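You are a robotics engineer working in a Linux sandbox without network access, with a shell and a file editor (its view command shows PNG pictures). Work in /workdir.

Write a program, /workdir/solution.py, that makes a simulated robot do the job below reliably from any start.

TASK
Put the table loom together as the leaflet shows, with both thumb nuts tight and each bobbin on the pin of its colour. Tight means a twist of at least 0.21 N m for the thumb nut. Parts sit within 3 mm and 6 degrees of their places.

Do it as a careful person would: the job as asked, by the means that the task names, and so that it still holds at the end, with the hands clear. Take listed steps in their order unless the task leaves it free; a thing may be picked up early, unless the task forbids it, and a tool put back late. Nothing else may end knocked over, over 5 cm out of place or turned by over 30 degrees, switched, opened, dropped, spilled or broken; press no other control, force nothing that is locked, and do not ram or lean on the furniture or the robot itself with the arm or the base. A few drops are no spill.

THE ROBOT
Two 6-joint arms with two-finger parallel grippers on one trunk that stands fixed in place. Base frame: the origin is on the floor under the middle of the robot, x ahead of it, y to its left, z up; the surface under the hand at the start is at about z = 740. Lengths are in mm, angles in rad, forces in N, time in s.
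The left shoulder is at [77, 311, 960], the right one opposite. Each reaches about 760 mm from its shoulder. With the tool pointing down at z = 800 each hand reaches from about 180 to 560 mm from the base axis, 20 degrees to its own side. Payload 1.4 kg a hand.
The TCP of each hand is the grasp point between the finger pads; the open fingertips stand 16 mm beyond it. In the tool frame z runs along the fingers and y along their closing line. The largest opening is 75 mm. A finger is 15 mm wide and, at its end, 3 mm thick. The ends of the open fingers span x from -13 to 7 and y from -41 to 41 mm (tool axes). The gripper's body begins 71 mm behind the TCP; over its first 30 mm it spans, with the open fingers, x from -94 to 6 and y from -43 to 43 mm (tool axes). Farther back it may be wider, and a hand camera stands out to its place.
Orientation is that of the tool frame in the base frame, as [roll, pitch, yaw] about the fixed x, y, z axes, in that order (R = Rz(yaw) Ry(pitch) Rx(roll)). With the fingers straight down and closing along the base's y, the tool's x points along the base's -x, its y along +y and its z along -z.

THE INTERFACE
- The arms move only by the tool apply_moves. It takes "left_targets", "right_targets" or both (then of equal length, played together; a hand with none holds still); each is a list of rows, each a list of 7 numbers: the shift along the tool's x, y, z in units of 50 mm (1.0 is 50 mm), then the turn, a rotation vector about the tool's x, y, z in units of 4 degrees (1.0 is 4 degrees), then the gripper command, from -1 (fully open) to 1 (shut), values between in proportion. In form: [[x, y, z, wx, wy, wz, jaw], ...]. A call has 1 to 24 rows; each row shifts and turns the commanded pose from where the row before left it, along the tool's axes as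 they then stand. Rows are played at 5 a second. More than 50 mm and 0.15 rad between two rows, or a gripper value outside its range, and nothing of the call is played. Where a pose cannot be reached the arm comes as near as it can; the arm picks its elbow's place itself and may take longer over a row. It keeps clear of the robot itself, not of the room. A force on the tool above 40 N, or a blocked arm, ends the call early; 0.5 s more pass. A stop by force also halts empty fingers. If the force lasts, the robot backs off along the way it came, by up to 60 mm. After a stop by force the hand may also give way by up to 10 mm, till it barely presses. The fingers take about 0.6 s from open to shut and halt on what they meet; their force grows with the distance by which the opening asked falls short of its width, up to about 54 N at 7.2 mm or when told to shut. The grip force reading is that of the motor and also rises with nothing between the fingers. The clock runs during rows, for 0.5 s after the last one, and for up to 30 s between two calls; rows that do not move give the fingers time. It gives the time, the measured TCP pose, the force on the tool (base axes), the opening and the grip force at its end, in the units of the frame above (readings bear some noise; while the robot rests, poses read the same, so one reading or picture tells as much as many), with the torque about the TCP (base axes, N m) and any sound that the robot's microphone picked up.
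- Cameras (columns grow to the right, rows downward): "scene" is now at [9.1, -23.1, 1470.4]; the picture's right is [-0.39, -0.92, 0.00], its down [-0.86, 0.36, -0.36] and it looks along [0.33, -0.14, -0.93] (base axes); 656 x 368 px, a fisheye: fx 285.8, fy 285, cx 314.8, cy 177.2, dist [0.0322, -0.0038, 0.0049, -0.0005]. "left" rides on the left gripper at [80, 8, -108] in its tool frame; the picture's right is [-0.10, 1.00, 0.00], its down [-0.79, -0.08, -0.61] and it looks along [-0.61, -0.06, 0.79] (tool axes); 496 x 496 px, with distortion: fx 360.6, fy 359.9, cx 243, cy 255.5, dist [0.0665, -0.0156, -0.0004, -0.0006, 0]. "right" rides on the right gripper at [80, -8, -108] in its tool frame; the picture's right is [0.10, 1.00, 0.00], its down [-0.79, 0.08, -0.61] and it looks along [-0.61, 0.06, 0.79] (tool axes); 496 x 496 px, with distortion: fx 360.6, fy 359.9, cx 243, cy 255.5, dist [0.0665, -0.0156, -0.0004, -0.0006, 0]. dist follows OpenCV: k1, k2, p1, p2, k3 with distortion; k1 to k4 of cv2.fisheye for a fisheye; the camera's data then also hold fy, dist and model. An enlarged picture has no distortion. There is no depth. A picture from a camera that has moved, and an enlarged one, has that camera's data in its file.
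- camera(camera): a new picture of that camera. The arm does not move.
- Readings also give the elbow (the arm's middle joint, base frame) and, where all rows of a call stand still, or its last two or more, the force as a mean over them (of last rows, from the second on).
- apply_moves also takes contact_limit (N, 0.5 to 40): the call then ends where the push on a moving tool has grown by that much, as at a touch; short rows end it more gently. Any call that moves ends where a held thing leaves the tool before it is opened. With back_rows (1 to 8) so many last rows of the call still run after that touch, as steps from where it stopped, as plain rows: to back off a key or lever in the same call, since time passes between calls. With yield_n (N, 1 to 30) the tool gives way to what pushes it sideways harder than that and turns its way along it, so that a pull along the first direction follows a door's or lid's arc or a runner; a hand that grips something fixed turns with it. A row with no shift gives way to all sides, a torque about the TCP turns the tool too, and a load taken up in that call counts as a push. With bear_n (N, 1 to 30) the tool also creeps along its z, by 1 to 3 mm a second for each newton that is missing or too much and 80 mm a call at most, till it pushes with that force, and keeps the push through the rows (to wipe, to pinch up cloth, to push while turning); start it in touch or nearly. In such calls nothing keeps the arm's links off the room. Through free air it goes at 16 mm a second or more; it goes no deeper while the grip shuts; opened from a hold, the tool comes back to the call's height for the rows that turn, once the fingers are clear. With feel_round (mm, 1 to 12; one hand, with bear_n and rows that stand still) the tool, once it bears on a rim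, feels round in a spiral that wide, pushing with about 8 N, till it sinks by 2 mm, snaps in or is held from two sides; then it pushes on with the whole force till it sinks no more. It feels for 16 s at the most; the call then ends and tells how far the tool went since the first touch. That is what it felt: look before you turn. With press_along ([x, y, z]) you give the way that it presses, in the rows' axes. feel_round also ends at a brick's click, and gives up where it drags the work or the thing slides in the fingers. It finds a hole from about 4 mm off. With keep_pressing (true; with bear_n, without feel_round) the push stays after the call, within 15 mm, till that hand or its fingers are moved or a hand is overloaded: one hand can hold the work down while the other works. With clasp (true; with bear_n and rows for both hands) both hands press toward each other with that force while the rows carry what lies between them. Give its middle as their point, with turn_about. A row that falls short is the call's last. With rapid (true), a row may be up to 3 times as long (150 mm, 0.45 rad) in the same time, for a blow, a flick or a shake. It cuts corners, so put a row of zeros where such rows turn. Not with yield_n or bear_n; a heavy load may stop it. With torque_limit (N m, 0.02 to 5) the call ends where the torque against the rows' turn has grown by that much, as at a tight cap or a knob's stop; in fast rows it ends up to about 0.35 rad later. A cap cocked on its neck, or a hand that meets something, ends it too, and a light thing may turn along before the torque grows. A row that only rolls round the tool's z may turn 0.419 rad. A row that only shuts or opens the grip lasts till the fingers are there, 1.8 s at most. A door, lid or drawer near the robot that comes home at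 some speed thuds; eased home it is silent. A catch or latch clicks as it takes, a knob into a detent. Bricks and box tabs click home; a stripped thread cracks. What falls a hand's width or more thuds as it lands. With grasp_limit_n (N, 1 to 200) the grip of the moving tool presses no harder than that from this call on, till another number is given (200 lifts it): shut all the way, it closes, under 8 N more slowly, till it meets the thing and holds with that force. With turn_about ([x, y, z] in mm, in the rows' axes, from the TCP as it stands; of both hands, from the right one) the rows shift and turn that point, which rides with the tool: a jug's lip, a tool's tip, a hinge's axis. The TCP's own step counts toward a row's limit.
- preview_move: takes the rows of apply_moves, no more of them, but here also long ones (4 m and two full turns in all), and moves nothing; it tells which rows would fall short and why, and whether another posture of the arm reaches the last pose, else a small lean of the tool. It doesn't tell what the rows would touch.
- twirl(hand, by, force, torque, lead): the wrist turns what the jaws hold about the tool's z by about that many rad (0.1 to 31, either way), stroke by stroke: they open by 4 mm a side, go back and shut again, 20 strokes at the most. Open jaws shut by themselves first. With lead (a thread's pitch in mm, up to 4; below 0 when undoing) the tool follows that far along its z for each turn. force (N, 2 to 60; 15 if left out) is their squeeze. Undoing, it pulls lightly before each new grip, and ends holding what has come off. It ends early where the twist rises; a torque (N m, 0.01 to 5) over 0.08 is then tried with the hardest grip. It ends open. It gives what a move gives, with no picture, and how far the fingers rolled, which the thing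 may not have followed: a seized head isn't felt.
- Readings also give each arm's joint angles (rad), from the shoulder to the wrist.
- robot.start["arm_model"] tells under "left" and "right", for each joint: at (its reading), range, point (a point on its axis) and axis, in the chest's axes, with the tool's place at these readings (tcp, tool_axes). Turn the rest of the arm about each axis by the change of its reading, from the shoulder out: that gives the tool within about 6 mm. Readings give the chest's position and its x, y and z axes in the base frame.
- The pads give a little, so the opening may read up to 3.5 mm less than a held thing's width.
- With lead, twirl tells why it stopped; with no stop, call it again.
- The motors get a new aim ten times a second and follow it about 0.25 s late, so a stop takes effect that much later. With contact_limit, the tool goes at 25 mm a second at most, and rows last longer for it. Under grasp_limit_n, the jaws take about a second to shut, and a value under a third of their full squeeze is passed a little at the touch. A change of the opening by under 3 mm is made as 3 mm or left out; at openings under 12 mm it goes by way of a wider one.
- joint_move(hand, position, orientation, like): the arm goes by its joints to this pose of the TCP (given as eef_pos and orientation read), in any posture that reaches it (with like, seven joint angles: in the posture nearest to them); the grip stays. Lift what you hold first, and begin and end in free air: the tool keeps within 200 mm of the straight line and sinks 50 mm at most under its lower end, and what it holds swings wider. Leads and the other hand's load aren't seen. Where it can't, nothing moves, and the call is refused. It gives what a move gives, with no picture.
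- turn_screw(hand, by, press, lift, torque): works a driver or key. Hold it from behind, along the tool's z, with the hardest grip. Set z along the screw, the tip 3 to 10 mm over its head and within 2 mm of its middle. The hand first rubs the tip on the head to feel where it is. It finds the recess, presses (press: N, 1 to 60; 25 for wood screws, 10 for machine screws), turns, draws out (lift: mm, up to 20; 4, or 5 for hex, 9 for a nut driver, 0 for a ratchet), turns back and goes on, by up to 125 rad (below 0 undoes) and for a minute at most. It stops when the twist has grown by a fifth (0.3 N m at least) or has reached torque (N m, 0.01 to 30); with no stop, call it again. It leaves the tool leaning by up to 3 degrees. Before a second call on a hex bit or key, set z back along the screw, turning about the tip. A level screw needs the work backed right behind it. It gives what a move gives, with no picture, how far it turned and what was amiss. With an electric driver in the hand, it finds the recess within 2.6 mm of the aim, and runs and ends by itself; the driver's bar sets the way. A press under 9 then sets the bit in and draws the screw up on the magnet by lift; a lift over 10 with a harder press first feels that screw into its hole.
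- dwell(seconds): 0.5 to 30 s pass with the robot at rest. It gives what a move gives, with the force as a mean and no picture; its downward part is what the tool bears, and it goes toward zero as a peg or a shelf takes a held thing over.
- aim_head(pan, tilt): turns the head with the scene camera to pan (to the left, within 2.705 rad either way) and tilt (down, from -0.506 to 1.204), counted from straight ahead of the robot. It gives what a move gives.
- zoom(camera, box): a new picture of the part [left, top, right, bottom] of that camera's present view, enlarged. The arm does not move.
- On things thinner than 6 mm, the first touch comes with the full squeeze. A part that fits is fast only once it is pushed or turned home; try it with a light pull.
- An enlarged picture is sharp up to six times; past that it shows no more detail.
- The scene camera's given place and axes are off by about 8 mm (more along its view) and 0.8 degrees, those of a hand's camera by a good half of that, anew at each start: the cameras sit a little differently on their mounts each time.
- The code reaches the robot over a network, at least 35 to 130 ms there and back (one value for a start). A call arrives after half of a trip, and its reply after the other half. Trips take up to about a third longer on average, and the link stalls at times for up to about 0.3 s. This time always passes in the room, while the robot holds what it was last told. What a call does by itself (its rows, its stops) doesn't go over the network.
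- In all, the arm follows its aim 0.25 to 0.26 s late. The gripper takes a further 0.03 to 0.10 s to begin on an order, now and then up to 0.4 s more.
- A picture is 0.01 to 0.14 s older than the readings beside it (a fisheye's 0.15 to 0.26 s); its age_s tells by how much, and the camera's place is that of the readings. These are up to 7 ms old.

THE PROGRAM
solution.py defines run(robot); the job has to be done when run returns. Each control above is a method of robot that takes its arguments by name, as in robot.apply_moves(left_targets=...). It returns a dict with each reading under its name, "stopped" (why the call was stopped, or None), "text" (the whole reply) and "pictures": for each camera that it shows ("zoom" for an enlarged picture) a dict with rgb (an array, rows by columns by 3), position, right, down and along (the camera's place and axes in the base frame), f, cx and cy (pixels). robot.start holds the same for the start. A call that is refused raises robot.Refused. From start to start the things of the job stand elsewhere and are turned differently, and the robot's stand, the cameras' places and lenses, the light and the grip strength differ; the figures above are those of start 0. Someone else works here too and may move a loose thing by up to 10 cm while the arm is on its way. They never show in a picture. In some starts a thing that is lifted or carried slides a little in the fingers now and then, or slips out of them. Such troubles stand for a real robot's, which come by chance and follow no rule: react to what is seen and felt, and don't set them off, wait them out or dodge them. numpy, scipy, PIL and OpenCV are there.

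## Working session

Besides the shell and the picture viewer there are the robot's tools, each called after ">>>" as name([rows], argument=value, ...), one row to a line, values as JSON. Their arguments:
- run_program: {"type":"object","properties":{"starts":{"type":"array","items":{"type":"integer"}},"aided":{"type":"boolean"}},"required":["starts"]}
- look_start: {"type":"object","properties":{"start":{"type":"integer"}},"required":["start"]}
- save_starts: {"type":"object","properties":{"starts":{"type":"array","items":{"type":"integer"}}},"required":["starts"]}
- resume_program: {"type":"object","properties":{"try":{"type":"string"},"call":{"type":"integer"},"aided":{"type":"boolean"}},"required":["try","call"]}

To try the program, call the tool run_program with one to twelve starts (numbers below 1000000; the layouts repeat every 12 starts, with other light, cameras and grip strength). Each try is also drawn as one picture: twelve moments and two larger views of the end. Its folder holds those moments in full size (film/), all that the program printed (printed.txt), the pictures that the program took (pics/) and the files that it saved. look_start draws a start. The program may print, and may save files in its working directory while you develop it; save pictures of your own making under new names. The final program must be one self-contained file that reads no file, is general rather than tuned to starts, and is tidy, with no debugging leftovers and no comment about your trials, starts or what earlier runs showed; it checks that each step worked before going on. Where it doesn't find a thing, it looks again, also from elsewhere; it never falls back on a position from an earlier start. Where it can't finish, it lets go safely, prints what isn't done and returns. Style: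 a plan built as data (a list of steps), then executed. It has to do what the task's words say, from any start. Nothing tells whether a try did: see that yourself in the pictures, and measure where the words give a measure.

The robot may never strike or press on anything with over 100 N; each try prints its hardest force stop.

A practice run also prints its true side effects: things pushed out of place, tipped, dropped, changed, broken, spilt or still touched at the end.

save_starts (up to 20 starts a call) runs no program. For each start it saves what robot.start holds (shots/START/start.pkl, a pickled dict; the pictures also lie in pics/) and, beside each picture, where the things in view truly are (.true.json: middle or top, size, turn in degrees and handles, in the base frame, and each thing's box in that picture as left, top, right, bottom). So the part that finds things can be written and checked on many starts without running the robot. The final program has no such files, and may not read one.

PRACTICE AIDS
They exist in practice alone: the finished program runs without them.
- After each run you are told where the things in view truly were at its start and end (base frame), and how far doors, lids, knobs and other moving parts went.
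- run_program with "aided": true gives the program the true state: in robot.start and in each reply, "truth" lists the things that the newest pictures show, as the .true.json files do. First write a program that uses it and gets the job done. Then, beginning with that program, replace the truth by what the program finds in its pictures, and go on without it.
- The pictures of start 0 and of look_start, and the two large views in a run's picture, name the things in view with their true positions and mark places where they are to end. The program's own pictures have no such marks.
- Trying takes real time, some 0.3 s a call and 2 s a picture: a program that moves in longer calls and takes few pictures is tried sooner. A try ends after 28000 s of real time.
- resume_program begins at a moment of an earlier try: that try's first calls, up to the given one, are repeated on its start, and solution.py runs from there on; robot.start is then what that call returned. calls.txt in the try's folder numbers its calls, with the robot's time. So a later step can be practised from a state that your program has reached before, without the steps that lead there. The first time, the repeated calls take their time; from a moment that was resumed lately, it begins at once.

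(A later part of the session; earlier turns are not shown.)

>>> run_program(starts=[96,97,98,99,100,101,102,103,104,105,106,107], aided=false)

```text
start 96: the program ran to its end; ended at 1329 s after 881 calls; force stops 0; side effects: none; picture: runs/038_start96/film.png
truly, at the start (base frame, mm): loom side middle [560.0, 295.0, 797.0], turned -90.0 degrees; top rail middle [560.0, 195.0, 750.0], turned -90.0 degrees; loom side middle [560.0, 245.0, 797.0], turned -90.0 degrees; top rail middle [560.0, 145.0, 750.0], turned -90.0 degrees; kilim roller middle [585.0, -322.0, 760.0], turned -91.0 degrees; warp roller middle [648.0, -323.0, 760.0], turned -91.0 degrees; slatted heddle middle [560.0, 95.0, 803.0], turned 0.0 degrees; weaving comb middle [483.0, -411.0, 790.0], turned -1.0 degrees; red bobbin middle [519.0, -353.0, 766.0], turned -91.0 degrees; blue bobbin middle [521.0, -229.0, 766.0], turned -91.0 degrees; yellow bobbin middle [520.0, -291.0, 766.0], turned -91.0 degrees; thumb nut middle [458.0, -261.0, 751.0], turned 89.0 degrees; thumb nut middle [458.0, -326.0, 751.0], turned 89.0 degrees; yellow t-shirt middle [635.0, 434.0, 775.0], its own corners (two of the hem, then the upper outer ends) [[656.0, 344.0, 754.0], [669.0, 429.0, 742.0], [707.0, 504.0, 741.0], [545.0, 395.0, 744.0]], the middle of its top edge [594.0, 520.0, 744.0], 22% lying open; red yarn tray middle [554.0, -322.0, 747.0], turned -91.0 degrees
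truly, at the end (base frame, mm): loom side middle [610.0, 5.0, 801.0], turned -91.0 degrees; top rail middle [611.0, 5.0, 838.0], turned -91.0 degrees; loom side middle [610.0, -145.0, 801.0], turned -90.0 degrees; top rail middle [609.0, -145.0, 838.0], turned -90.0 degrees; kilim roller middle [550.0, -70.0, 818.0], turned -90.0 degrees; warp roller middle [670.0, -71.0, 818.0], turned -90.0 degrees; slatted heddle middle [610.0, -70.0, 807.0], turned -90.0 degrees; weaving comb middle [484.0, -133.0, 794.0], turned 90.0 degrees; red bobbin middle [485.0, 9.0, 784.0], turned -63.0 degrees; blue bobbin middle [484.0, -33.0, 784.0], turned -39.0 degrees; yellow bobbin middle [484.0, -76.0, 784.0], turned -71.0 degrees; thumb nut middle [610.0, -145.0, 851.0], turned 156.0 degrees; thumb nut middle [610.0, 5.0, 851.0], turned 87.0 degrees; red yarn tray middle [554.0, -322.0, 747.0], turned -91.0 degrees; red frame tray middle [560.0, 195.0, 747.0], turned -90.0 degrees; yellow t-shirt middle [635.0, 434.0, 775.0], its own corners (two of the hem, then the upper outer ends) [[656.0, 344.0, 754.0], [669.0, 429.0, 742.0], [707.0, 504.0, 741.0], [545.0, 395.0, 744.0]], the middle of its top edge [594.0, 520.0, 744.0], 22% lying open
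The loom is put together.

start 97: the program ran to its end; ended at 1278 s after 859 calls; force stops 0; side effects: none; picture: runs/038_start97/film.png
truly, at the start (base frame, mm): loom side middle [560.0, 295.0, 797.0], turned -90.0 degrees; top rail middle [560.0, 195.0, 750.0], turned -90.0 degrees; loom side middle [560.0, 245.0, 797.0], turned -90.0 degrees; top rail middle [560.0, 145.0, 750.0], turned -90.0 degrees; kilim roller middle [585.0, -340.0, 760.0], turned -91.0 degrees; warp roller middle [648.0, -342.0, 760.0], turned -91.0 degrees; slatted heddle middle [560.0, 95.0, 803.0], turned 0.0 degrees; weaving comb middle [483.0, -429.0, 790.0], turned -1.0 degrees; red bobbin middle [520.0, -371.0, 766.0], turned -91.0 degrees; blue bobbin middle [522.0, -247.0, 766.0], turned -91.0 degrees; yellow bobbin middle [508.0, -325.0, 766.0], turned -81.0 degrees; thumb nut middle [459.0, -278.0, 751.0], turned 89.0 degrees; thumb nut middle [458.0, -343.0, 751.0], turned 89.0 degrees; red yarn tray middle [554.0, -340.0, 747.0], turned -91.0 degrees; orange napkin middle [619.0, -567.0, 758.0], its own corners [[627.0, -548.0, 741.0], [721.0, -593.0, 741.0], [531.0, -557.0, 780.0], [483.0, -553.0, 741.0]], 22% lying open; yellow t-shirt middle [635.0, 434.0, 775.0], its own corners (two of the hem, then the upper outer ends) [[656.0, 344.0, 754.0], [669.0, 429.0, 742.0], [707.0, 504.0, 741.0], [545.0, 395.0, 744.0]], the middle of its top edge [594.0, 520.0, 744.0], 22% lying open
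truly, at the end (base frame, mm): loom side middle [610.0, 5.0, 801.0], turned -91.0 degrees; top rail middle [610.0, 6.0, 838.0], turned -91.0 degrees; loom side middle [609.0, -145.0, 801.0], turned -91.0 degrees; top rail middle [609.0, -145.0, 838.0], turned -90.0 degrees; kilim roller middle [550.0, -68.0, 818.0], turned -90.0 degrees; warp roller middle [670.0, -70.0, 818.0], turned -90.0 degrees; slatted heddle middle [610.0, -70.0, 807.0], turned -90.0 degrees; weaving comb middle [484.0, -133.0, 794.0], turned 90.0 degrees; red bobbin middle [485.0, 9.0, 784.0], turned -62.0 degrees; blue bobbin middle [484.0, -33.0, 784.0], turned -43.0 degrees; yellow bobbin middle [484.0, -75.0, 784.0], turned -5.0 degrees; thumb nut middle [609.0, -145.0, 851.0], turned 170.0 degrees; thumb nut middle [610.0, 5.0, 851.0], turned 168.0 degrees; red yarn tray middle [554.0, -340.0, 747.0], turned -91.0 degrees; red frame tray middle [560.0, 195.0, 747.0], turned -90.0 degrees; yellow t-shirt middle [635.0, 434.0, 775.0], its own corners (two of the hem, then the upper outer ends) [[656.0, 344.0, 754.0], [669.0, 429.0, 742.0], [707.0, 504.0, 741.0], [545.0, 395.0, 744.0]], the middle of its top edge [594.0, 520.0, 744.0], 22% lying open
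Setback: something is in the way
The loom is put together.

start 98: the program ran to its end; ended at 1343 s after 907 calls; force stops 0; side effects: none; picture: runs/038_start98/film.png
truly, at the start (base frame, mm): loom side middle [560.0, 295.0, 797.0], turned -90.0 degrees; top rail middle [560.0, 195.0, 750.0], turned -90.0 degrees; loom side middle [560.0, 245.0, 797.0], turned -90.0 degrees; top rail middle [560.0, 145.0, 750.0], turned -90.0 degrees; kilim roller middle [581.0, -336.0, 760.0], turned -88.0 degrees; warp roller middle [644.0, -334.0, 760.0], turned -88.0 degrees; slatted heddle middle [560.0, 95.0, 803.0], turned 0.0 degrees; weaving comb middle [482.0, -429.0, 790.0], turned 2.0 degrees; red bobbin middle [534.0, -390.0, 766.0], turned 97.0 degrees; blue bobbin middle [513.0, -246.0, 766.0], turned -88.0 degrees; yellow bobbin middle [524.0, -327.0, 766.0], turned 145.0 degrees; thumb nut middle [452.0, -280.0, 751.0], turned 92.0 degrees; thumb nut middle [454.0, -345.0, 751.0], turned 92.0 degrees; red yarn tray middle [550.0, -337.0, 747.0], turned -88.0 degrees; yellow t-shirt middle [635.0, 434.0, 775.0], its own corners (two of the hem, then the upper outer ends) [[656.0, 344.0, 754.0], [669.0, 429.0, 742.0], [707.0, 504.0, 741.0], [545.0, 395.0, 744.0]], the middle of its top edge [594.0, 520.0, 744.0], 22% lying open; orange napkin middle [619.0, -567.0, 758.0], its own corners [[627.0, -548.0, 741.0], [721.0, -593.0, 741.0], [531.0, -557.0, 780.0], [483.0, -553.0, 741.0]], 22% lying open
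truly, at the end (base frame, mm): loom side middle [610.0, 5.0, 801.0], turned -90.0 degrees; top rail middle [610.0, 5.0, 838.0], turned -90.0 degrees; loom side middle [610.0, -145.0, 801.0], turned -90.0 degrees; top rail middle [609.0, -146.0, 838.0], turned -90.0 degrees; kilim roller middle [550.0, -70.0, 818.0], turned -90.0 degrees; warp roller middle [670.0, -72.0, 818.0], turned -90.0 degrees; slatted heddle middle [610.0, -70.0, 807.0], turned -90.0 degrees; weaving comb middle [485.0, -134.0, 794.0], turned 90.0 degrees; red bobbin middle [484.0, 8.0, 784.0], turned 136.0 degrees; blue bobbin middle [485.0, -34.0, 784.0], turned -35.0 degrees; yellow bobbin middle [484.0, -76.0, 784.0], turned 167.0 degrees; thumb nut middle [610.0, -145.0, 851.0], turned 162.0 degrees; thumb nut middle [610.0, 5.0, 851.0], turned 91.0 degrees; red yarn tray middle [551.0, -337.0, 747.0], turned -88.0 degrees; red frame tray middle [560.0, 195.0, 747.0], turned -90.0 degrees; yellow t-shirt middle [635.0, 434.0, 775.0], its own corners (two of the hem, then the upper outer ends) [[656.0, 344.0, 754.0], [669.0, 429.0, 742.0], [707.0, 504.0, 741.0], [545.0, 395.0, 744.0]], the middle of its top edge [594.0, 520.0, 744.0], 22% lying open
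Setback: stopped in row 1 (left hand): the held thing left the tool; the commanded pose is now the measured one
Setback: stopped in row 1 (left hand): the held thing left the tool; the commanded pose is now the measured one
The loom is put together.

start 99: the program ran to its end; ended at 1357 s after 914 calls; force stops 0; side effects: none; picture: runs/038_start99/film.png
truly, at the start (base frame, mm): loom side middle [560.0, 395.0, 797.0], turned -90.0 degrees; top rail middle [560.0, 295.0, 750.0], turned -90.0 degrees; loom side middle [560.0, 345.0, 797.0], turned -90.0 degrees; top rail middle [560.0, 245.0, 750.0], turned -90.0 degrees; kilim roller middle [591.0, -235.0, 760.0], turned -90.0 degrees; warp roller middle [654.0, -235.0, 760.0], turned -90.0 degrees; slatted heddle middle [560.0, 195.0, 803.0], turned 0.0 degrees; weaving comb middle [490.0, -325.0, 790.0], turned 0.0 degrees; red bobbin middle [526.0, -267.0, 766.0], turned -90.0 degrees; blue bobbin middle [526.0, -143.0, 766.0], turned -90.0 degrees; yellow bobbin middle [541.0, -200.0, 766.0], turned 29.0 degrees; thumb nut middle [464.0, -175.0, 751.0], turned 90.0 degrees; thumb nut middle [464.0, -240.0, 751.0], turned 90.0 degrees; red frame tray middle [560.0, 295.0, 747.0], turned -90.0 degrees; loom board middle [585.0, 30.0, 766.0], turned -90.0 degrees; orange napkin middle [619.0, -467.0, 758.0], its own corners [[627.0, -448.0, 741.0], [721.0, -493.0, 741.0], [531.0, -457.0, 780.0], [483.0, -453.0, 741.0]], 22% lying open
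truly, at the end (base frame, mm): loom side middle [610.0, 105.0, 801.0], turned -90.0 degrees; top rail middle [610.0, 105.0, 838.0], turned -90.0 degrees; loom side middle [610.0, -45.0, 801.0], turned -90.0 degrees; top rail middle [611.0, -45.0, 838.0], turned -91.0 degrees; kilim roller middle [551.0, 29.0, 818.0], turned -90.0 degrees; warp roller middle [670.0, 28.0, 818.0], turned -90.0 degrees; slatted heddle middle [610.0, 29.0, 807.0], turned -90.0 degrees; weaving comb middle [485.0, -34.0, 794.0], turned 90.0 degrees; red bobbin middle [485.0, 108.0, 784.0], turned -66.0 degrees; blue bobbin middle [485.0, 66.0, 784.0], turned -101.0 degrees; yellow bobbin middle [485.0, 23.0, 784.0], turned 64.0 degrees; thumb nut middle [610.0, -45.0, 851.0], turned 145.0 degrees; thumb nut middle [610.0, 105.0, 851.0], turned 39.0 degrees; red frame tray middle [560.0, 295.0, 747.0], turned -90.0 degrees; red yarn tray middle [561.0, -235.0, 747.0], turned -90.0 degrees; orange napkin middle [619.0, -467.0, 758.0], its own corners [[627.0, -448.0, 741.0], [721.0, -493.0, 741.0], [531.0, -457.0, 780.0], [483.0, -453.0, 741.0]], 22% lying open
Setback: something is in the way
Setback: something is in the way
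The loom is put together.

start 100: the program ran to its end; ended at 1405 s after 955 calls; force stops 0; side effects: none; picture: runs/038_start100/film.png
truly, at the start (base frame, mm): loom side middle [560.0, 245.0, 797.0], turned -90.0 degrees; top rail middle [560.0, 145.0, 750.0], turned -90.0 degrees; loom side middle [560.0, 195.0, 797.0], turned -90.0 degrees; top rail middle [560.0, 95.0, 750.0], turned -90.0 degrees; kilim roller middle [587.0, -381.0, 760.0], turned -90.0 degrees; warp roller middle [650.0, -381.0, 760.0], turned -90.0 degrees; slatted heddle middle [560.0, 45.0, 803.0], turned 0.0 degrees; weaving comb middle [486.0, -471.0, 790.0], turned 0.0 degrees; red bobbin middle [540.0, -395.0, 766.0], turned -179.0 degrees; blue bobbin middle [523.0, -289.0, 766.0], turned -90.0 degrees; yellow bobbin middle [522.0, -351.0, 766.0], turned -90.0 degrees; thumb nut middle [461.0, -321.0, 751.0], turned 90.0 degrees; thumb nut middle [460.0, -386.0, 751.0], turned 90.0 degrees; red yarn tray middle [556.0, -381.0, 747.0], turned -90.0 degrees; yellow t-shirt middle [635.0, 384.0, 775.0], its own corners (two of the hem, then the upper outer ends) [[656.0, 294.0, 754.0], [669.0, 379.0, 742.0], [707.0, 454.0, 741.0], [545.0, 345.0, 744.0]], the middle of its top edge [594.0, 470.0, 744.0], 22% lying open; orange napkin middle [619.0, -617.0, 758.0], its own corners [[627.0, -598.0, 741.0], [721.0, -643.0, 741.0], [531.0, -607.0, 780.0], [483.0, -603.0, 741.0]], 22% lying open
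truly, at the end (base frame, mm): loom side middle [610.0, -45.0, 801.0], turned -90.0 degrees; top rail middle [610.0, -45.0, 838.0], turned -90.0 degrees; loom side middle [610.0, -195.0, 801.0], turned -90.0 degrees; top rail middle [609.0, -196.0, 838.0], turned -90.0 degrees; kilim roller middle [550.0, -121.0, 818.0], turned -90.0 degrees; warp roller middle [670.0, -121.0, 818.0], turned -90.0 degrees; slatted heddle middle [610.0, -121.0, 807.0], turned -90.0 degrees; weaving comb middle [485.0, -184.0, 794.0], turned 90.0 degrees; red bobbin middle [485.0, -43.0, 784.0], turned -168.0 degrees; blue bobbin middle [484.0, -85.0, 784.0], turned -20.0 degrees; yellow bobbin middle [485.0, -126.0, 784.0], turned -31.0 degrees; thumb nut middle [610.0, -195.0, 851.0], turned 112.0 degrees; thumb nut middle [610.0, -45.0, 851.0], turned 104.0 degrees; red yarn tray middle [558.0, -381.0, 747.0], turned -90.0 degrees; yellow t-shirt middle [635.0, 384.0, 775.0], its own corners (two of the hem, then the upper outer ends) [[656.0, 294.0, 754.0], [669.0, 379.0, 742.0], [707.0, 454.0, 741.0], [545.0, 345.0, 744.0]], the middle of its top edge [594.0, 470.0, 744.0], 22% lying open; red frame tray middle [559.0, 144.0, 747.0], turned -90.0 degrees
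The loom is put together.

start 101: the program ran to its end; ended at 1522 s after 1063 calls; force stops 0; side effects: none; picture: runs/038_start101/film.png
truly, at the start (base frame, mm): loom side middle [549.0, 237.0, 797.0], turned -86.0 degrees; top rail middle [555.0, 138.0, 750.0], turned -86.0 degrees; loom side middle [552.0, 188.0, 797.0], turned -86.0 degrees; top rail middle [558.0, 88.0, 750.0], turned -86.0 degrees; kilim roller middle [584.0, -376.0, 760.0], turned -87.0 degrees; warp roller middle [647.0, -373.0, 760.0], turned -87.0 degrees; slatted heddle middle [561.0, 38.0, 803.0], turned 4.0 degrees; weaving comb middle [487.0, -471.0, 790.0], turned 3.0 degrees; red bobbin middle [521.0, -411.0, 766.0], turned -87.0 degrees; blue bobbin middle [515.0, -287.0, 766.0], turned -87.0 degrees; yellow bobbin middle [518.0, -349.0, 766.0], turned -87.0 degrees; thumb nut middle [454.0, -322.0, 751.0], turned 93.0 degrees; thumb nut middle [457.0, -387.0, 751.0], turned 93.0 degrees; red yarn tray middle [553.0, -378.0, 747.0], turned -87.0 degrees; yellow t-shirt middle [635.0, 384.0, 775.0], its own corners (two of the hem, then the upper outer ends) [[656.0, 294.0, 754.0], [669.0, 379.0, 742.0], [707.0, 454.0, 741.0], [545.0, 345.0, 744.0]], the middle of its top edge [594.0, 470.0, 744.0], 22% lying open; orange napkin middle [619.0, -617.0, 758.0], its own corners [[627.0, -598.0, 741.0], [721.0, -643.0, 741.0], [531.0, -607.0, 780.0], [483.0, -603.0, 741.0]], 22% lying open
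truly, at the end (base frame, mm): loom side middle [617.0, -49.0, 801.0], turned -92.0 degrees; top rail middle [618.0, -49.0, 838.0], turned -92.0 degrees; loom side middle [613.0, -199.0, 801.0], turned -92.0 degrees; top rail middle [612.0, -199.0, 838.0], turned -92.0 degrees; kilim roller middle [555.0, -121.0, 818.0], turned -91.0 degrees; warp roller middle [675.0, -124.0, 818.0], turned -92.0 degrees; slatted heddle middle [615.0, -124.0, 807.0], turned -92.0 degrees; weaving comb middle [488.0, -183.0, 794.0], turned 88.0 degrees; red bobbin middle [492.0, -41.0, 784.0], turned -60.0 degrees; blue bobbin middle [491.0, -83.0, 784.0], turned -19.0 degrees; yellow bobbin middle [489.0, -125.0, 784.0], turned -47.0 degrees; thumb nut middle [613.0, -199.0, 851.0], turned 102.0 degrees; thumb nut middle [617.0, -49.0, 851.0], turned 98.0 degrees; red yarn tray middle [553.0, -378.0, 747.0], turned -87.0 degrees; yellow t-shirt middle [635.0, 384.0, 775.0], its own corners (two of the hem, then the upper outer ends) [[656.0, 294.0, 754.0], [669.0, 379.0, 742.0], [707.0, 454.0, 741.0], [545.0, 345.0, 744.0]], the middle of its top edge [594.0, 470.0, 744.0], 22% lying open; red frame tray middle [555.0, 138.0, 747.0], turned -86.0 degrees
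Setback: something is in the way
Setback: something is in the way
Setback: something is in the way
Setback: something is in the way
Setback: something is in the way
The loom is put together.

start 102: the program ran to its end; ended at 1346 s after 903 calls; force stops 0; side effects: none; picture: runs/038_start102/film.png
truly, at the start (base frame, mm): loom side middle [560.0, 395.0, 797.0], turned -90.0 degrees; top rail middle [560.0, 295.0, 750.0], turned -90.0 degrees; loom side middle [560.0, 345.0, 797.0], turned -90.0 degrees; top rail middle [560.0, 245.0, 750.0], turned -90.0 degrees; kilim roller middle [580.0, -235.0, 760.0], turned -91.0 degrees; warp roller middle [643.0, -236.0, 760.0], turned -91.0 degrees; slatted heddle middle [560.0, 195.0, 803.0], turned 0.0 degrees; weaving comb middle [478.0, -324.0, 790.0], turned -1.0 degrees; red bobbin middle [515.0, -266.0, 766.0], turned -91.0 degrees; blue bobbin middle [517.0, -142.0, 766.0], turned -91.0 degrees; yellow bobbin middle [516.0, -204.0, 766.0], turned -91.0 degrees; thumb nut middle [454.0, -173.0, 751.0], turned 89.0 degrees; thumb nut middle [453.0, -238.0, 751.0], turned 89.0 degrees; red frame tray middle [560.0, 295.0, 747.0], turned -90.0 degrees; loom board middle [585.0, 30.0, 766.0], turned -90.0 degrees; orange napkin middle [619.0, -467.0, 758.0], its own corners [[628.0, -448.0, 741.0], [721.0, -492.0, 741.0], [531.0, -457.0, 780.0], [483.0, -453.0, 741.0]], 22% lying open
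truly, at the end (base frame, mm): loom side middle [610.0, 105.0, 801.0], turned -90.0 degrees; top rail middle [611.0, 105.0, 838.0], turned -90.0 degrees; loom side middle [610.0, -45.0, 801.0], turned -90.0 degrees; top rail middle [611.0, -45.0, 838.0], turned -90.0 degrees; kilim roller middle [551.0, 30.0, 818.0], turned -90.0 degrees; warp roller middle [670.0, 29.0, 818.0], turned -90.0 degrees; slatted heddle middle [610.0, 30.0, 807.0], turned -90.0 degrees; weaving comb middle [485.0, -33.0, 794.0], turned 90.0 degrees; red bobbin middle [485.0, 108.0, 784.0], turned -63.0 degrees; blue bobbin middle [485.0, 66.0, 784.0], turned -141.0 degrees; yellow bobbin middle [485.0, 24.0, 784.0], turned -71.0 degrees; thumb nut middle [610.0, -45.0, 851.0], turned 120.0 degrees; thumb nut middle [610.0, 105.0, 851.0], turned 44.0 degrees; red frame tray middle [560.0, 295.0, 747.0], turned -90.0 degrees; red yarn tray middle [551.0, -235.0, 747.0], turned -91.0 degrees; orange napkin middle [619.0, -467.0, 758.0], its own corners [[628.0, -448.0, 741.0], [721.0, -492.0, 741.0], [531.0, -457.0, 780.0], [483.0, -453.0, 741.0]], 22% lying open
The loom is put together.

start 103: the program ran to its end; ended at 1211 s after 817 calls; force stops 0; side effects: none; picture: runs/038_start103/film.png
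truly, at the start (base frame, mm): loom side middle [560.0, 295.0, 797.0], turned -90.0 degrees; top rail middle [560.0, 195.0, 750.0], turned -90.0 degrees; loom side middle [560.0, 245.0, 797.0], turned -90.0 degrees; top rail middle [560.0, 145.0, 750.0], turned -90.0 degrees; kilim roller middle [598.0, -336.0, 760.0], turned -88.0 degrees; warp roller middle [661.0, -334.0, 760.0], turned -88.0 degrees; slatted heddle middle [560.0, 95.0, 803.0], turned 0.0 degrees; weaving comb middle [500.0, -429.0, 790.0], turned 2.0 degrees; red bobbin middle [523.0, -369.0, 766.0], turned -167.0 degrees; blue bobbin middle [530.0, -246.0, 766.0], turned -88.0 degrees; yellow bobbin middle [532.0, -308.0, 766.0], turned -88.0 degrees; thumb nut middle [469.0, -280.0, 751.0], turned 92.0 degrees; thumb nut middle [471.0, -345.0, 751.0], turned 92.0 degrees; red yarn tray middle [567.0, -337.0, 747.0], turned -88.0 degrees; yellow t-shirt middle [635.0, 434.0, 775.0], its own corners (two of the hem, then the upper outer ends) [[656.0, 344.0, 754.0], [669.0, 429.0, 742.0], [707.0, 504.0, 741.0], [545.0, 395.0, 744.0]], the middle of its top edge [594.0, 520.0, 744.0], 22% lying open; orange napkin middle [619.0, -567.0, 758.0], its own corners [[627.0, -548.0, 741.0], [721.0, -593.0, 741.0], [531.0, -557.0, 780.0], [483.0, -553.0, 741.0]], 22% lying open
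truly, at the end (base frame, mm): loom side middle [610.0, 5.0, 801.0], turned -90.0 degrees; top rail middle [610.0, 5.0, 838.0], turned -91.0 degrees; loom side middle [610.0, -145.0, 801.0], turned -90.0 degrees; top rail middle [610.0, -146.0, 838.0], turned -90.0 degrees; kilim roller middle [550.0, -71.0, 818.0], turned -90.0 degrees; warp roller middle [670.0, -71.0, 818.0], turned -90.0 degrees; slatted heddle middle [610.0, -71.0, 807.0], turned -90.0 degrees; weaving comb middle [485.0, -134.0, 794.0], turned 91.0 degrees; red bobbin middle [485.0, 8.0, 784.0], turned -158.0 degrees; blue bobbin middle [485.0, -34.0, 784.0], turned -37.0 degrees; yellow bobbin middle [485.0, -76.0, 784.0], turned -68.0 degrees; thumb nut middle [610.0, -145.0, 851.0], turned 156.0 degrees; thumb nut middle [610.0, 5.0, 851.0], turned 86.0 degrees; red yarn tray middle [567.0, -337.0, 747.0], turned -88.0 degrees; red frame tray middle [560.0, 195.0, 747.0], turned -90.0 degrees; yellow t-shirt middle [635.0, 434.0, 775.0], its own corners (two of the hem, then the upper outer ends) [[656.0, 344.0, 754.0], [669.0, 429.0, 742.0], [707.0, 504.0, 741.0], [545.0, 395.0, 744.0]], the middle of its top edge [594.0, 520.0, 744.0], 22% lying open
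The loom is put together.

start 104: the program ran to its end; ended at 1337 s after 931 calls; force stops 0; side effects: none; picture: runs/038_start104/film.png
truly, at the start (base frame, mm): loom side middle [560.0, 295.0, 797.0], turned -90.0 degrees; top rail middle [560.0, 195.0, 750.0], turned -90.0 degrees; loom side middle [560.0, 245.0, 797.0], turned -90.0 degrees; top rail middle [560.0, 145.0, 750.0], turned -90.0 degrees; kilim roller middle [596.0, -325.0, 760.0], turned -92.0 degrees; warp roller middle [659.0, -328.0, 760.0], turned -92.0 degrees; slatted heddle middle [560.0, 95.0, 803.0], turned 0.0 degrees; weaving comb middle [492.0, -411.0, 790.0], turned -2.0 degrees; red bobbin middle [530.0, -354.0, 766.0], turned -92.0 degrees; blue bobbin middle [535.0, -231.0, 766.0], turned -92.0 degrees; yellow bobbin middle [533.0, -292.0, 766.0], turned -92.0 degrees; thumb nut middle [472.0, -260.0, 751.0], turned 88.0 degrees; thumb nut middle [469.0, -325.0, 751.0], turned 88.0 degrees; red yarn tray middle [566.0, -324.0, 747.0], turned -92.0 degrees; yellow t-shirt middle [635.0, 434.0, 775.0], its own corners (two of the hem, then the upper outer ends) [[656.0, 344.0, 754.0], [669.0, 429.0, 742.0], [707.0, 504.0, 741.0], [545.0, 395.0, 744.0]], the middle of its top edge [594.0, 520.0, 744.0], 22% lying open; orange napkin middle [619.0, -567.0, 758.0], its own corners [[627.0, -548.0, 741.0], [721.0, -593.0, 741.0], [531.0, -557.0, 780.0], [483.0, -553.0, 741.0]], 22% lying open
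truly, at the end (base frame, mm): loom side middle [610.0, 5.0, 801.0], turned -90.0 degrees; top rail middle [611.0, 5.0, 838.0], turned -90.0 degrees; loom side middle [609.0, -145.0, 801.0], turned -90.0 degrees; top rail middle [609.0, -145.0, 838.0], turned -90.0 degrees; kilim roller middle [550.0, -71.0, 818.0], turned -90.0 degrees; warp roller middle [670.0, -69.0, 818.0], turned -91.0 degrees; slatted heddle middle [610.0, -70.0, 807.0], turned -90.0 degrees; weaving comb middle [485.0, -134.0, 794.0], turned 90.0 degrees; red bobbin middle [485.0, 8.0, 784.0], turned -53.0 degrees; blue bobbin middle [484.0, -34.0, 784.0], turned -32.0 degrees; yellow bobbin middle [484.0, -76.0, 784.0], turned -73.0 degrees; thumb nut middle [609.0, -145.0, 851.0], turned 150.0 degrees; thumb nut middle [610.0, 5.0, 851.0], turned 80.0 degrees; red yarn tray middle [567.0, -324.0, 747.0], turned -92.0 degrees; red frame tray middle [560.0, 195.0, 747.0], turned -90.0 degrees; yellow t-shirt middle [635.0, 434.0, 775.0], its own corners (two of the hem, then the upper outer ends) [[656.0, 344.0, 754.0], [669.0, 429.0, 742.0], [707.0, 504.0, 741.0], [545.0, 395.0, 744.0]], the middle of its top edge [594.0, 520.0, 744.0], 22% lying open
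Setback: something is in the way
Setback: something is in the way
The loom is put together.

start 105: the program ran to its end; ended at 1291 s after 849 calls; force stops 0; side effects: none; picture: runs/038_start105/film.png
truly, at the start (base frame, mm): loom side middle [560.0, 395.0, 797.0], turned -90.0 degrees; top rail middle [560.0, 295.0, 750.0], turned -90.0 degrees; loom side middle [560.0, 345.0, 797.0], turned -90.0 degrees; top rail middle [560.0, 245.0, 750.0], turned -90.0 degrees; kilim roller middle [591.0, -235.0, 760.0], turned -90.0 degrees; warp roller middle [654.0, -235.0, 760.0], turned -90.0 degrees; slatted heddle middle [560.0, 195.0, 803.0], turned 0.0 degrees; weaving comb middle [490.0, -325.0, 790.0], turned 0.0 degrees; red bobbin middle [526.0, -267.0, 766.0], turned -90.0 degrees; blue bobbin middle [526.0, -143.0, 766.0], turned -90.0 degrees; yellow bobbin middle [513.0, -210.0, 766.0], turned 85.0 degrees; thumb nut middle [464.0, -175.0, 751.0], turned 90.0 degrees; thumb nut middle [464.0, -240.0, 751.0], turned 90.0 degrees; red frame tray middle [560.0, 295.0, 747.0], turned -90.0 degrees; orange napkin middle [619.0, -467.0, 758.0], its own corners [[628.0, -448.0, 741.0], [721.0, -492.0, 741.0], [531.0, -457.0, 780.0], [483.0, -453.0, 741.0]], 22% lying open; red yarn tray middle [560.0, -235.0, 747.0], turned -90.0 degrees
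truly, at the end (base frame, mm): loom side middle [611.0, 105.0, 801.0], turned -90.0 degrees; top rail middle [611.0, 105.0, 838.0], turned -90.0 degrees; loom side middle [611.0, -45.0, 801.0], turned -90.0 degrees; top rail middle [611.0, -45.0, 838.0], turned -90.0 degrees; kilim roller middle [551.0, 29.0, 818.0], turned -90.0 degrees; warp roller middle [670.0, 30.0, 818.0], turned -90.0 degrees; slatted heddle middle [610.0, 30.0, 807.0], turned -90.0 degrees; weaving comb middle [485.0, -34.0, 794.0], turned 90.0 degrees; red bobbin middle [485.0, 108.0, 784.0], turned -70.0 degrees; blue bobbin middle [485.0, 66.0, 784.0], turned -131.0 degrees; yellow bobbin middle [485.0, 24.0, 784.0], turned 95.0 degrees; thumb nut middle [611.0, -45.0, 851.0], turned 102.0 degrees; thumb nut middle [611.0, 105.0, 851.0], turned 51.0 degrees; red frame tray middle [560.0, 295.0, 747.0], turned -90.0 degrees; red yarn tray middle [561.0, -235.0, 747.0], turned -90.0 degrees; orange napkin middle [619.0, -467.0, 758.0], its own corners [[628.0, -448.0, 741.0], [721.0, -492.0, 741.0], [531.0, -457.0, 780.0], [483.0, -453.0, 741.0]], 22% lying open
The loom is put together.

start 106: the program ran to its end; ended at 1337 s after 918 calls; force stops 0; side effects: none; picture: runs/038_start106/film.png
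truly, at the start (base frame, mm): loom side middle [560.0, 345.0, 797.0], turned -90.0 degrees; top rail middle [560.0, 245.0, 750.0], turned -90.0 degrees; loom side middle [560.0, 295.0, 797.0], turned -90.0 degrees; top rail middle [560.0, 195.0, 750.0], turned -90.0 degrees; kilim roller middle [602.0, -291.0, 760.0], turned -91.0 degrees; warp roller middle [665.0, -292.0, 760.0], turned -91.0 degrees; slatted heddle middle [560.0, 145.0, 803.0], turned 0.0 degrees; weaving comb middle [499.0, -379.0, 790.0], turned -1.0 degrees; red bobbin middle [536.0, -322.0, 766.0], turned -91.0 degrees; blue bobbin middle [539.0, -198.0, 766.0], turned -91.0 degrees; yellow bobbin middle [538.0, -260.0, 766.0], turned -91.0 degrees; thumb nut middle [476.0, -229.0, 751.0], turned 89.0 degrees; thumb nut middle [475.0, -294.0, 751.0], turned 89.0 degrees; red frame tray middle [560.0, 245.0, 747.0], turned -90.0 degrees; loom board middle [585.0, -20.0, 766.0], turned -90.0 degrees; red yarn tray middle [571.0, -290.0, 747.0], turned -91.0 degrees
truly, at the end (base frame, mm): loom side middle [611.0, 55.0, 801.0], turned -90.0 degrees; top rail middle [611.0, 55.0, 838.0], turned -90.0 degrees; loom side middle [611.0, -95.0, 801.0], turned -90.0 degrees; top rail middle [611.0, -96.0, 838.0], turned -90.0 degrees; kilim roller middle [551.0, -21.0, 818.0], turned -90.0 degrees; warp roller middle [671.0, -20.0, 818.0], turned -90.0 degrees; slatted heddle middle [611.0, -21.0, 807.0], turned -90.0 degrees; weaving comb middle [486.0, -84.0, 794.0], turned 90.0 degrees; red bobbin middle [485.0, 57.0, 784.0], turned -68.0 degrees; blue bobbin middle [485.0, 15.0, 784.0], turned -31.0 degrees; yellow bobbin middle [485.0, -27.0, 784.0], turned -61.0 degrees; thumb nut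 middle [611.0, -95.0, 851.0], turned 163.0 degrees; thumb nut middle [611.0, 55.0, 851.0], turned 170.0 degrees; red yarn tray middle [572.0, -290.0, 747.0], turned -91.0 degrees; red frame tray middle [560.0, 245.0, 747.0], turned -90.0 degrees; yellow t-shirt middle [635.0, 484.0, 775.0], its own corners (two of the hem, then the upper outer ends) [[656.0, 394.0, 754.0], [669.0, 479.0, 742.0], [707.0, 554.0, 741.0], [545.0, 445.0, 744.0]], the middle of its top edge [594.0, 570.0, 744.0], 22% lying open
Setback: stopped in row 1 (left hand): the held thing left the tool; the commanded pose is now the measured one
Setback: something is in the way
Setback: something is in the way
The loom is put together.

start 107: the program ran to its end; ended at 1352 s after 943 calls; force stops 0; side effects: none; picture: runs/038_start107/film.png
truly, at the start (base frame, mm): loom side middle [560.0, 295.0, 797.0], turned -90.0 degrees; top rail middle [560.0, 195.0, 750.0], turned -90.0 degrees; loom side middle [560.0, 245.0, 797.0], turned -90.0 degrees; top rail middle [560.0, 145.0, 750.0], turned -90.0 degrees; kilim roller middle [601.0, -331.0, 760.0], turned -90.0 degrees; warp roller middle [664.0, -331.0, 760.0], turned -90.0 degrees; slatted heddle middle [560.0, 95.0, 803.0], turned 0.0 degrees; weaving comb middle [500.0, -422.0, 790.0], turned 0.0 degrees; red bobbin middle [536.0, -363.0, 766.0], turned -90.0 degrees; blue bobbin middle [536.0, -239.0, 766.0], turned -90.0 degrees; yellow bobbin middle [536.0, -301.0, 766.0], turned -90.0 degrees; thumb nut middle [474.0, -272.0, 751.0], turned 90.0 degrees; thumb nut middle [474.0, -337.0, 751.0], turned 90.0 degrees; red yarn tray middle [570.0, -331.0, 747.0], turned -90.0 degrees; yellow t-shirt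 middle [635.0, 434.0, 775.0], its own corners (two of the hem, then the upper outer ends) [[656.0, 344.0, 754.0], [669.0, 429.0, 742.0], [707.0, 504.0, 741.0], [545.0, 395.0, 744.0]], the middle of its top edge [594.0, 520.0, 744.0], 22% lying open; orange napkin middle [619.0, -567.0, 758.0], its own corners [[627.0, -548.0, 741.0], [721.0, -593.0, 741.0], [531.0, -557.0, 780.0], [483.0, -553.0, 741.0]], 22% lying open
truly, at the end (base frame, mm): loom side middle [610.0, 5.0, 801.0], turned -90.0 degrees; top rail middle [610.0, 5.0, 838.0], turned -90.0 degrees; loom side middle [609.0, -145.0, 801.0], turned -90.0 degrees; top rail middle [610.0, -146.0, 838.0], turned -90.0 degrees; kilim roller middle [550.0, -70.0, 818.0], turned -90.0 degrees; warp roller middle [669.0, -70.0, 818.0], turned 90.0 degrees; slatted heddle middle [610.0, -71.0, 807.0], turned -90.0 degrees; weaving comb middle [485.0, -134.0, 794.0], turned 90.0 degrees; red bobbin middle [485.0, 8.0, 784.0], turned -70.0 degrees; blue bobbin middle [485.0, -34.0, 784.0], turned -40.0 degrees; yellow bobbin middle [484.0, -76.0, 784.0], turned -70.0 degrees; thumb nut middle [609.0, -145.0, 851.0], turned 174.0 degrees; thumb nut middle [610.0, 5.0, 851.0], turned -178.0 degrees; red yarn tray middle [571.0, -331.0, 747.0], turned -90.0 degrees; red frame tray middle [560.0, 195.0, 747.0], turned -90.0 degrees; yellow t-shirt middle [635.0, 434.0, 775.0], its own corners (two of the hem, then the upper outer ends) [[656.0, 344.0, 754.0], [669.0, 429.0, 742.0], [707.0, 504.0, 741.0], [545.0, 395.0, 744.0]], the middle of its top edge [594.0, 520.0, 744.0], 22% lying open
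The loom is put together.
```

View /workdir/runs/038_start101/film.png

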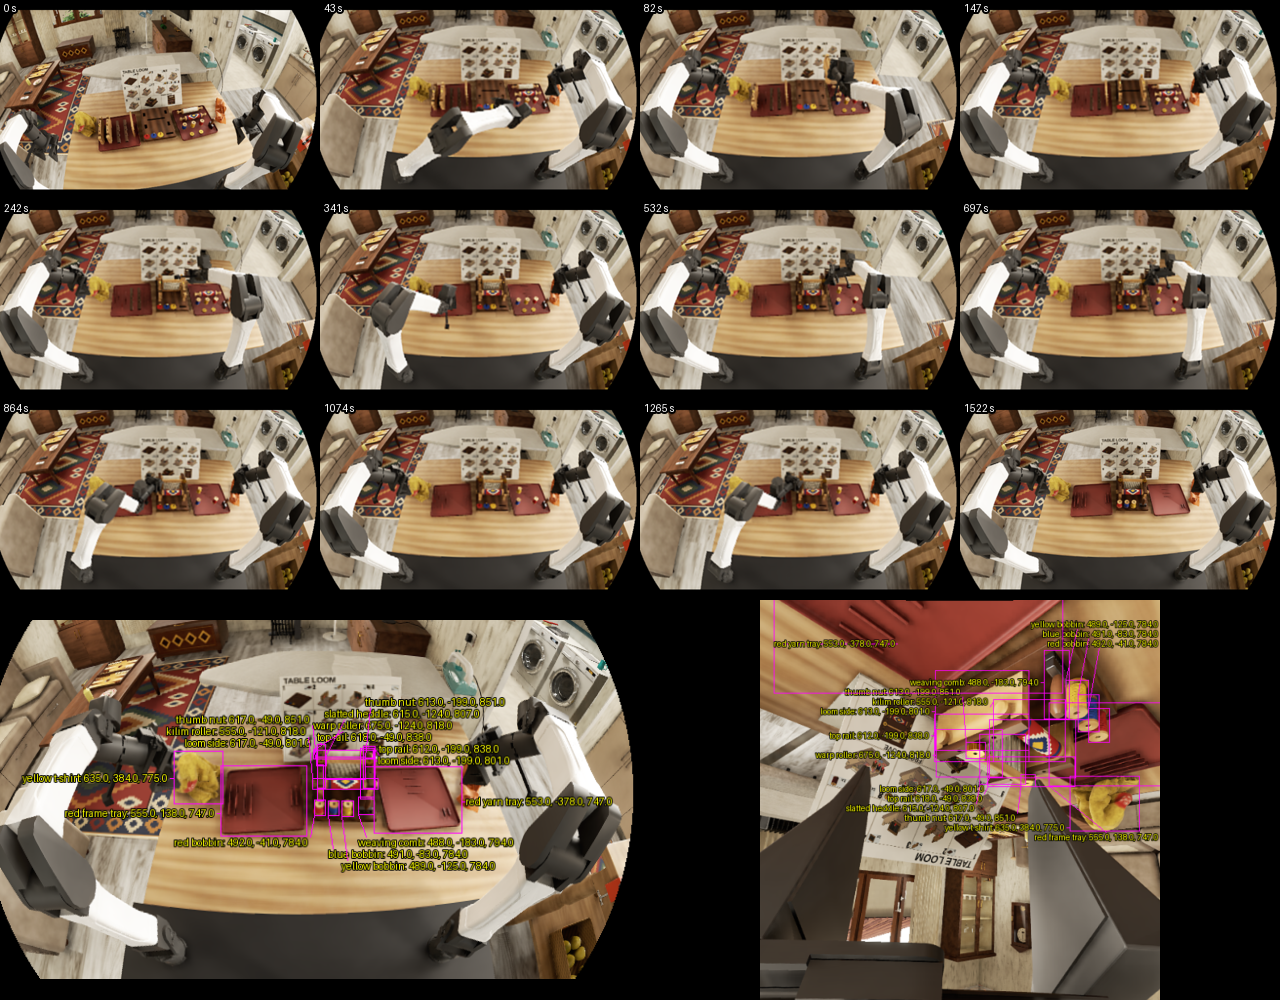

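```bash
cd /workdir; cat src/75_nuts.py; head -3 runs/038_start101/calls.txt; ls runs/038_start101
```

```text
# ---------------------------------------------------------------------------
# Tightening a thumb nut, stroke by stroke
# ---------------------------------------------------------------------------

class Tightener:
    SEATED = SIDE_TOP + RAIL_HEIGHT
    ON_STUD = spread(0.5, (0.2, 0.2, 0.01))
    LIGHT_GRIP = 10                     # it slips before it can do harm
    FREE, TIGHT = 0.14, 0.38            # twists as read, with room for the joints' friction
    SPARE, ROOM = 21, 0.21              # the reach and the joints' way that a stroke leaves unused
    BEAR = np.array([0, 0, -2.5, 0, 0, 0])

    def __init__(self, builder, nut):
        self.builder, self.bench, self.nut = builder, builder.bench, nut
        self.arm, self.grip, self.first, self.last = self.widest_stroke()
        self.width = nut.kind.widths[0]

    def at(self, bearing, height=None):
        """The nut's pose on its stud, turned to a bearing."""
        x, y, z = self.nut.local[:3, 3]
        return self.nut.parent.world @ flat(x, y, z if height is None else height, bearing)

    def widest_stroke(self):
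        """The arm, its grip and the first and last bearing that get the most out of a stroke."""
        kind, options = self.nut.kind, []
        count = len(kind.alike)
        for arm in self.bench.arms:
            prices = np.max([self.builder.table(arm, self.nut, self.at(0, height), self.builder.PICK_SLACK, 24)
                             for height in (self.SEATED, self.nut.local[2, 3])], 0)
            tools = self.at(0) @ kind.alike[:, None] @ kind.grips
            spare, room = arm.calibration.inverse(tools.reshape(-1, 4, 4))[1:3]
            gains = 1 - (prices + kind.prices) / 12 - ((spare < self.SPARE) | (room < self.ROOM)).reshape(count, -1)
            for grip in np.flatnonzero(np.isfinite(prices).any(0)):
                for first in np.flatnonzero(np.isfinite(prices[:, grip])):
                    steps = first - np.arange(count // 4)
                    total = np.cumsum(gains[steps, grip])
                    options.append((total.max(), arm, grip, steps[:total.argmax() + 1] * 2 * np.pi / count))
        best = max(options, key=lambda option: option[0], default=(0,))
        if best[0] < 2:
            raise Setback('no hand can turn the nut')
        log('  stroke', round(best[0], 1), best[1].name, len(best[3]), desc(best[1], self.at(best[3][0]) @ kind.grips[best[2]]), '->', desc(best[1], self.at(best[3][-1]) @ kind.grips[best[2]]), (kind.grips[best[2]] @ np.r_[PAD_MIDDLE, 1])[:3])  #DEV
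        return best[1], kind.grips[best[2]], best[3][0], best[3][-1]

    def path(self, first, last, step=0.135):
        bearings = np.linspace(first, last, 1 + int(np.ceil(abs(last - first) / step)))
        return [self.arm.calibration.aim(self.at(bearing) @ self.grip) for bearing in bearings[1:]]

    def twist(self):
        """The torque that the hand bears about the stud, in N m."""
        arm = self.arm
        return arm.torque[2] + np.cross(arm.hand.at - self.nut.at, arm.force)[2] / 1000

    def stroke(self, bearing):
        """Grip lightly, turn from a bearing to the last one, let go and swing back."""
        arm = self.arm
        turn, back = [arm.aim] + self.path(bearing, self.last), self.path(self.last, self.first)
        openings = [0.0] * len(turn) + [self.width + 2 * self.builder.PICK_SLACK] * (1 + len(back))
        pushes = np.outer([0] + [1] * len(turn) + [0] * len(back), self.BEAR)
        self.builder.go(arm, turn + turn[-1:] + back, openings, pushes=pushes, squeeze=self.LIGHT_GRIP)
        if not arm.take_up_lag(most=4.5, share=0.5):
            log('  stroke lagged')  #DEV
            self.builder.withdraw(arm, self.nut)
            self.builder.straddle(arm, self.nut, self.grip, self.width)

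    def firm_up(self, stalled):
        """Turn by small steps with the full grip while the twist rises or the nut stalls. True once it is tight."""
        arm, bearing = self.arm, self.first
        self.builder.go(arm, [arm.aim], 0.0)
        if abs(arm.width - self.width + 1) > 3.5:
            raise Setback('the grip missed')
        for count, bearing in enumerate(np.arange(self.first, self.last, -2.5 * DEG)[1:]):
            self.builder.go(arm, [arm.calibration.aim(self.at(bearing) @ self.grip)], pushes=self.BEAR)
            log(f'    twist {self.twist():.2f} w {arm.width}')  #DEV
            if self.twist() > self.TIGHT:
                return True
            if count >= 2 and self.twist() < self.FREE and not stalled:
                break
        self.stroke(bearing)
        return False

    def tighten(self):
        arm, nut, builder = self.arm, self.nut, self.builder
        builder.set_watch(arm)
        nut.put(flat(0, 0, nut.local[2, 3], self.first), nut.parent)
        nut.cov = self.ON_STUD
        builder.straddle(arm, nut, self.grip, self.width)
        heights = []
        while len(heights) < 10 or heights[-1] < heights[-10] - 0.5:
            heights.append(nut.local[2, 3])
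            log(f'  nut at {heights[-1] - self.SEATED:.2f}', truth_of(self.bench, nut))  #DEV
            stalled = len(heights) > 2 and heights[-3] - 0.3 < heights[-1] < self.SEATED + 1.5
            if (heights[-1] < self.SEATED + 0.5 or stalled) and self.firm_up(stalled):
                nut.checked = True
                return builder.withdraw(arm, nut)
            for _ in range(2 if heights[-1] < self.SEATED + 1 else 4):
                self.stroke(self.first)
            builder.sight(arm, nut, watched=True)
        raise Setback('the nut does not go down')
1 1.2 s aim_head
2 1.3 s camera
3 1.4 s zoom
calls.txt
film
film.png
pics
printed.txt
solution.py
```

```bash
cd /workdir && for d in runs/034_start* runs/032_start*; do awk -v d=$d '/STEP/{s=$0; sub(/.*STEP /,"",s)} /stroke lagged/{n[s]++} /  stroke [0-9]/{ if (s ~ /left/) {x=$0; sub(/.*stroke /,"",x); st=x}} END{printf "%s R%d L%d | %s\n", substr(d,6), n["tighten the right nut"], n["tighten the left nut"], substr(st,1,150)}' $d/trace.txt; done; cat dev/tr.sh; grep -n "def desc" -A8 dev/hooks.py
```

```text
034_start72 R0 L0 | 8.4 left 11 [600.  11. 863.] lean 82 az -40 tiltY 0 spare 142 room 0.57 -> [609.  15. 863.] lean 82 az -90 tiltY -0 spare 29 room 0.22 [-6.  0. 15.]
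034_start73 R0 L1 | 9.1 left 12 [601.  10. 864.] lean 83 az -35 tiltY -0 spare 153 room 0.55 -> [610.  15. 864.] lean 83 az -90 tiltY 0 spare 37 room 0.23 [-6.  0. 15.]
034_start74 R0 L1 | 8.6 left 11 [600.  11. 863.] lean 82 az -40 tiltY 0 spare 151 room 0.57 -> [609.  15. 863.] lean 82 az -90 tiltY -0 spare 36 room 0.22 [-6.  0. 15.]
034_start75 R0 L0 | 7.6 left 10 [601. 112. 864.] lean 75 az -40 tiltY -0 spare 170 room 0.70 -> [609. 116. 864.] lean 75 az -85 tiltY -0 spare 34 room 0.26 [-6.  0. 15.]
034_start76 R6 L1 | 8.4 left 11 [601. -39. 864.] lean 82 az -40 tiltY 0 spare 125 room 0.64 -> [609. -35. 864.] lean 82 az -90 tiltY -0 spare 25 room 0.30 [-6.  0. 15.]
034_start77 R0 L4 | 8.6 left 12 [601. -39. 863.] lean 90 az -35 tiltY -0 spare 134 room 0.38 -> [610. -34. 863.] lean 90 az -90 tiltY -0 spare 33 room 0.27 [-6.  0. 15.]
034_start78 R0 L1 | 6.9 left 9 [602. 112. 864.] lean 75 az -45 tiltY -0 spare 162 room 0.80 -> [609. 115. 864.] lean 75 az -85 tiltY -0 spare 33 room 0.27 [-6.  0. 15.]
034_start79 R0 L0 | 7.7 left 10 [601.  13. 864.] lean 82 az -40 tiltY 0 spare 147 room 0.57 -> [608.  17. 864.] lean 82 az -85 tiltY -0 spare 52 room 0.29 [-6.  0. 15.]
034_start80 R0 L0 | 7.6 left 10 [599.  13. 863.] lean 82 az -40 tiltY 0 spare 150 room 0.56 -> [607.  17. 863.] lean 82 az -85 tiltY -0 spare 55 room 0.28 [-6.  0. 15.]
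034_start81 R0 L0 | 6.9 left 9 [601. 114. 864.] lean 75 az -45 tiltY 0 spare 161 room 0.80 -> [608. 118. 864.] lean 75 az -85 tiltY 0 spare 34 room 0.27 [-6.  0. 15.]
034_start82 R0 L0 | 7.7 left 10 [600.  63. 864.] lean 83 az -40 tiltY -0 spare 169 room 0.50 -> [608.  67. 864.] lean 83 az -85 tiltY -0 spare 61 room 0.23 [-6.  0. 15.]
034_start83 R0 L0 | 8.5 left 11 [600.  12. 864.] lean 82 az -40 tiltY 0 spare 151 room 0.47 -> [609.  16. 864.] lean 82 az -90 tiltY 0 spare 38 room 0.22 [-6.  0. 15.]
032_start60 R0 L1 | 8.5 left 11 [599.  12. 864.] lean 82 az -40 tiltY -0 spare 142 room 0.56 -> [608.  16. 864.] lean 83 az -90 tiltY -0 spare 28 room 0.22 [-6.  0. 15.]
032_start61 R0 L0 | 8.5 left 11 [600.  13. 864.] lean 82 az -40 tiltY 0 spare 151 room 0.56 -> [608.  17. 864.] lean 82 az -90 tiltY 0 spare 39 room 0.23 [-6.  0. 15.]
032_start62 R0 L0 | 8.4 left 11 [599.  14. 864.] lean 82 az -40 tiltY 0 spare 151 room 0.56 -> [608.  18. 863.] lean 82 az -90 tiltY -0 spare 39 room 0.22 [-6.  0. 15.]
032_start63 R0 L2 | 7.5 left 10 [601. 112. 861.] lean 75 az -40 tiltY -0 spare 170 room 0.69 -> [609. 116. 861.] lean 75 az -85 tiltY -0 spare 34 room 0.25 [-6.  0. 15.]
032_start64 R2 L0 | 9.1 left 12 [599. -38. 864.] lean 82 az -35 tiltY 0 spare 128 room 0.62 -> [608. -33. 864.] lean 82 az -90 tiltY -0 spare 27 room 0.30 [-6.  0. 15.]
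032_start65 R0 L0 | 
032_start66 R0 L2 | 7.6 left 10 [600. 112. 860.] lean 75 az -40 tiltY 0 spare 171 room 0.74 -> [608. 116. 860.] lean 75 az -85 tiltY -0 spare 35 room 0.27 [-6.  0. 15.]
032_start67 R0 L1 | 7.7 left 10 [600.  13. 864.] lean 82 az -40 tiltY 0 spare 147 room 0.57 -> [608.  17. 864.] lean 82 az -85 tiltY 0 spare 52 room 0.29 [-6.  0. 15.]
032_start68 R0 L2 | 7.7 left 10 [600.  14. 864.] lean 82 az -40 tiltY 0 spare 150 room 0.56 -> [608.  18. 864.] lean 82 az -85 tiltY 0 spare 55 room 0.28 [-6.  0. 15.]
032_start69 R0 L1 | 6.9 left 9 [601. 114. 865.] lean 75 az -45 tiltY 0 spare 161 room 0.80 -> [608. 117. 865.] lean 75 az -85 tiltY 0 spare 34 room 0.27 [-6.  0. 15.]
032_start70 R0 L2 | 7.0 left 9 [603.  61. 858.] lean 82 az -45 tiltY 0 spare 160 room 0.51 -> [610.  65. 858.] lean 82 az -85 tiltY -0 spare 59 room 0.23 [-6.  0. 15.]
032_start71 R0 L0 | 8.5 left 11 [598.  13. 864.] lean 82 az -40 tiltY 0 spare 154 room 0.47 -> [607.  17. 864.] lean 82 az -90 tiltY 0 spare 40 room 0.22 [-6.  0. 15.]
#!/bin/bash
# dev/tr.sh RUN_START FROM TO [grep -v pattern] : trace lines between two call numbers
awk -v a=$2 -v b=$3 '{c=substr($0,2,index($0,"s]")); split(c,x," "); if (x[1]+0>=a && x[1]+0<=b) print}' /workdir/runs/$1/trace.txt | grep -v "${4:-XXXX}" | sed -E 's/ +/ /g; s/^\[ ?([0-9]+) [0-9]+s\]/\1/; s/-0\. /0 /g; s/\. / /g' | cut -c1-${5:-190}
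66:def desc(arm, T):
67-    q, sp, room, _ = arm.calibration.inverse(T[None]); z = T[:3, 2]
68-    return f'{T[:3,3].round()} lean {np.degrees(np.arccos(-z[2])):.0f} az {np.degrees(np.arctan2(z[1],z[0])):.0f} tiltY {np.degrees(np.arcsin(T[2,1])):.0f} spare {sp[0]:.0f} room {room[0]:.2f}'
69-_run = globals().get('run')
70-def run(robot):
71-    import traceback
72-    _T.update(f=None, n=0, calls=0, t0=time.time(), rt=0.0)
73-    R = Rec(robot)
74-    try: (globals().get('experiment') or _run)(R)
```

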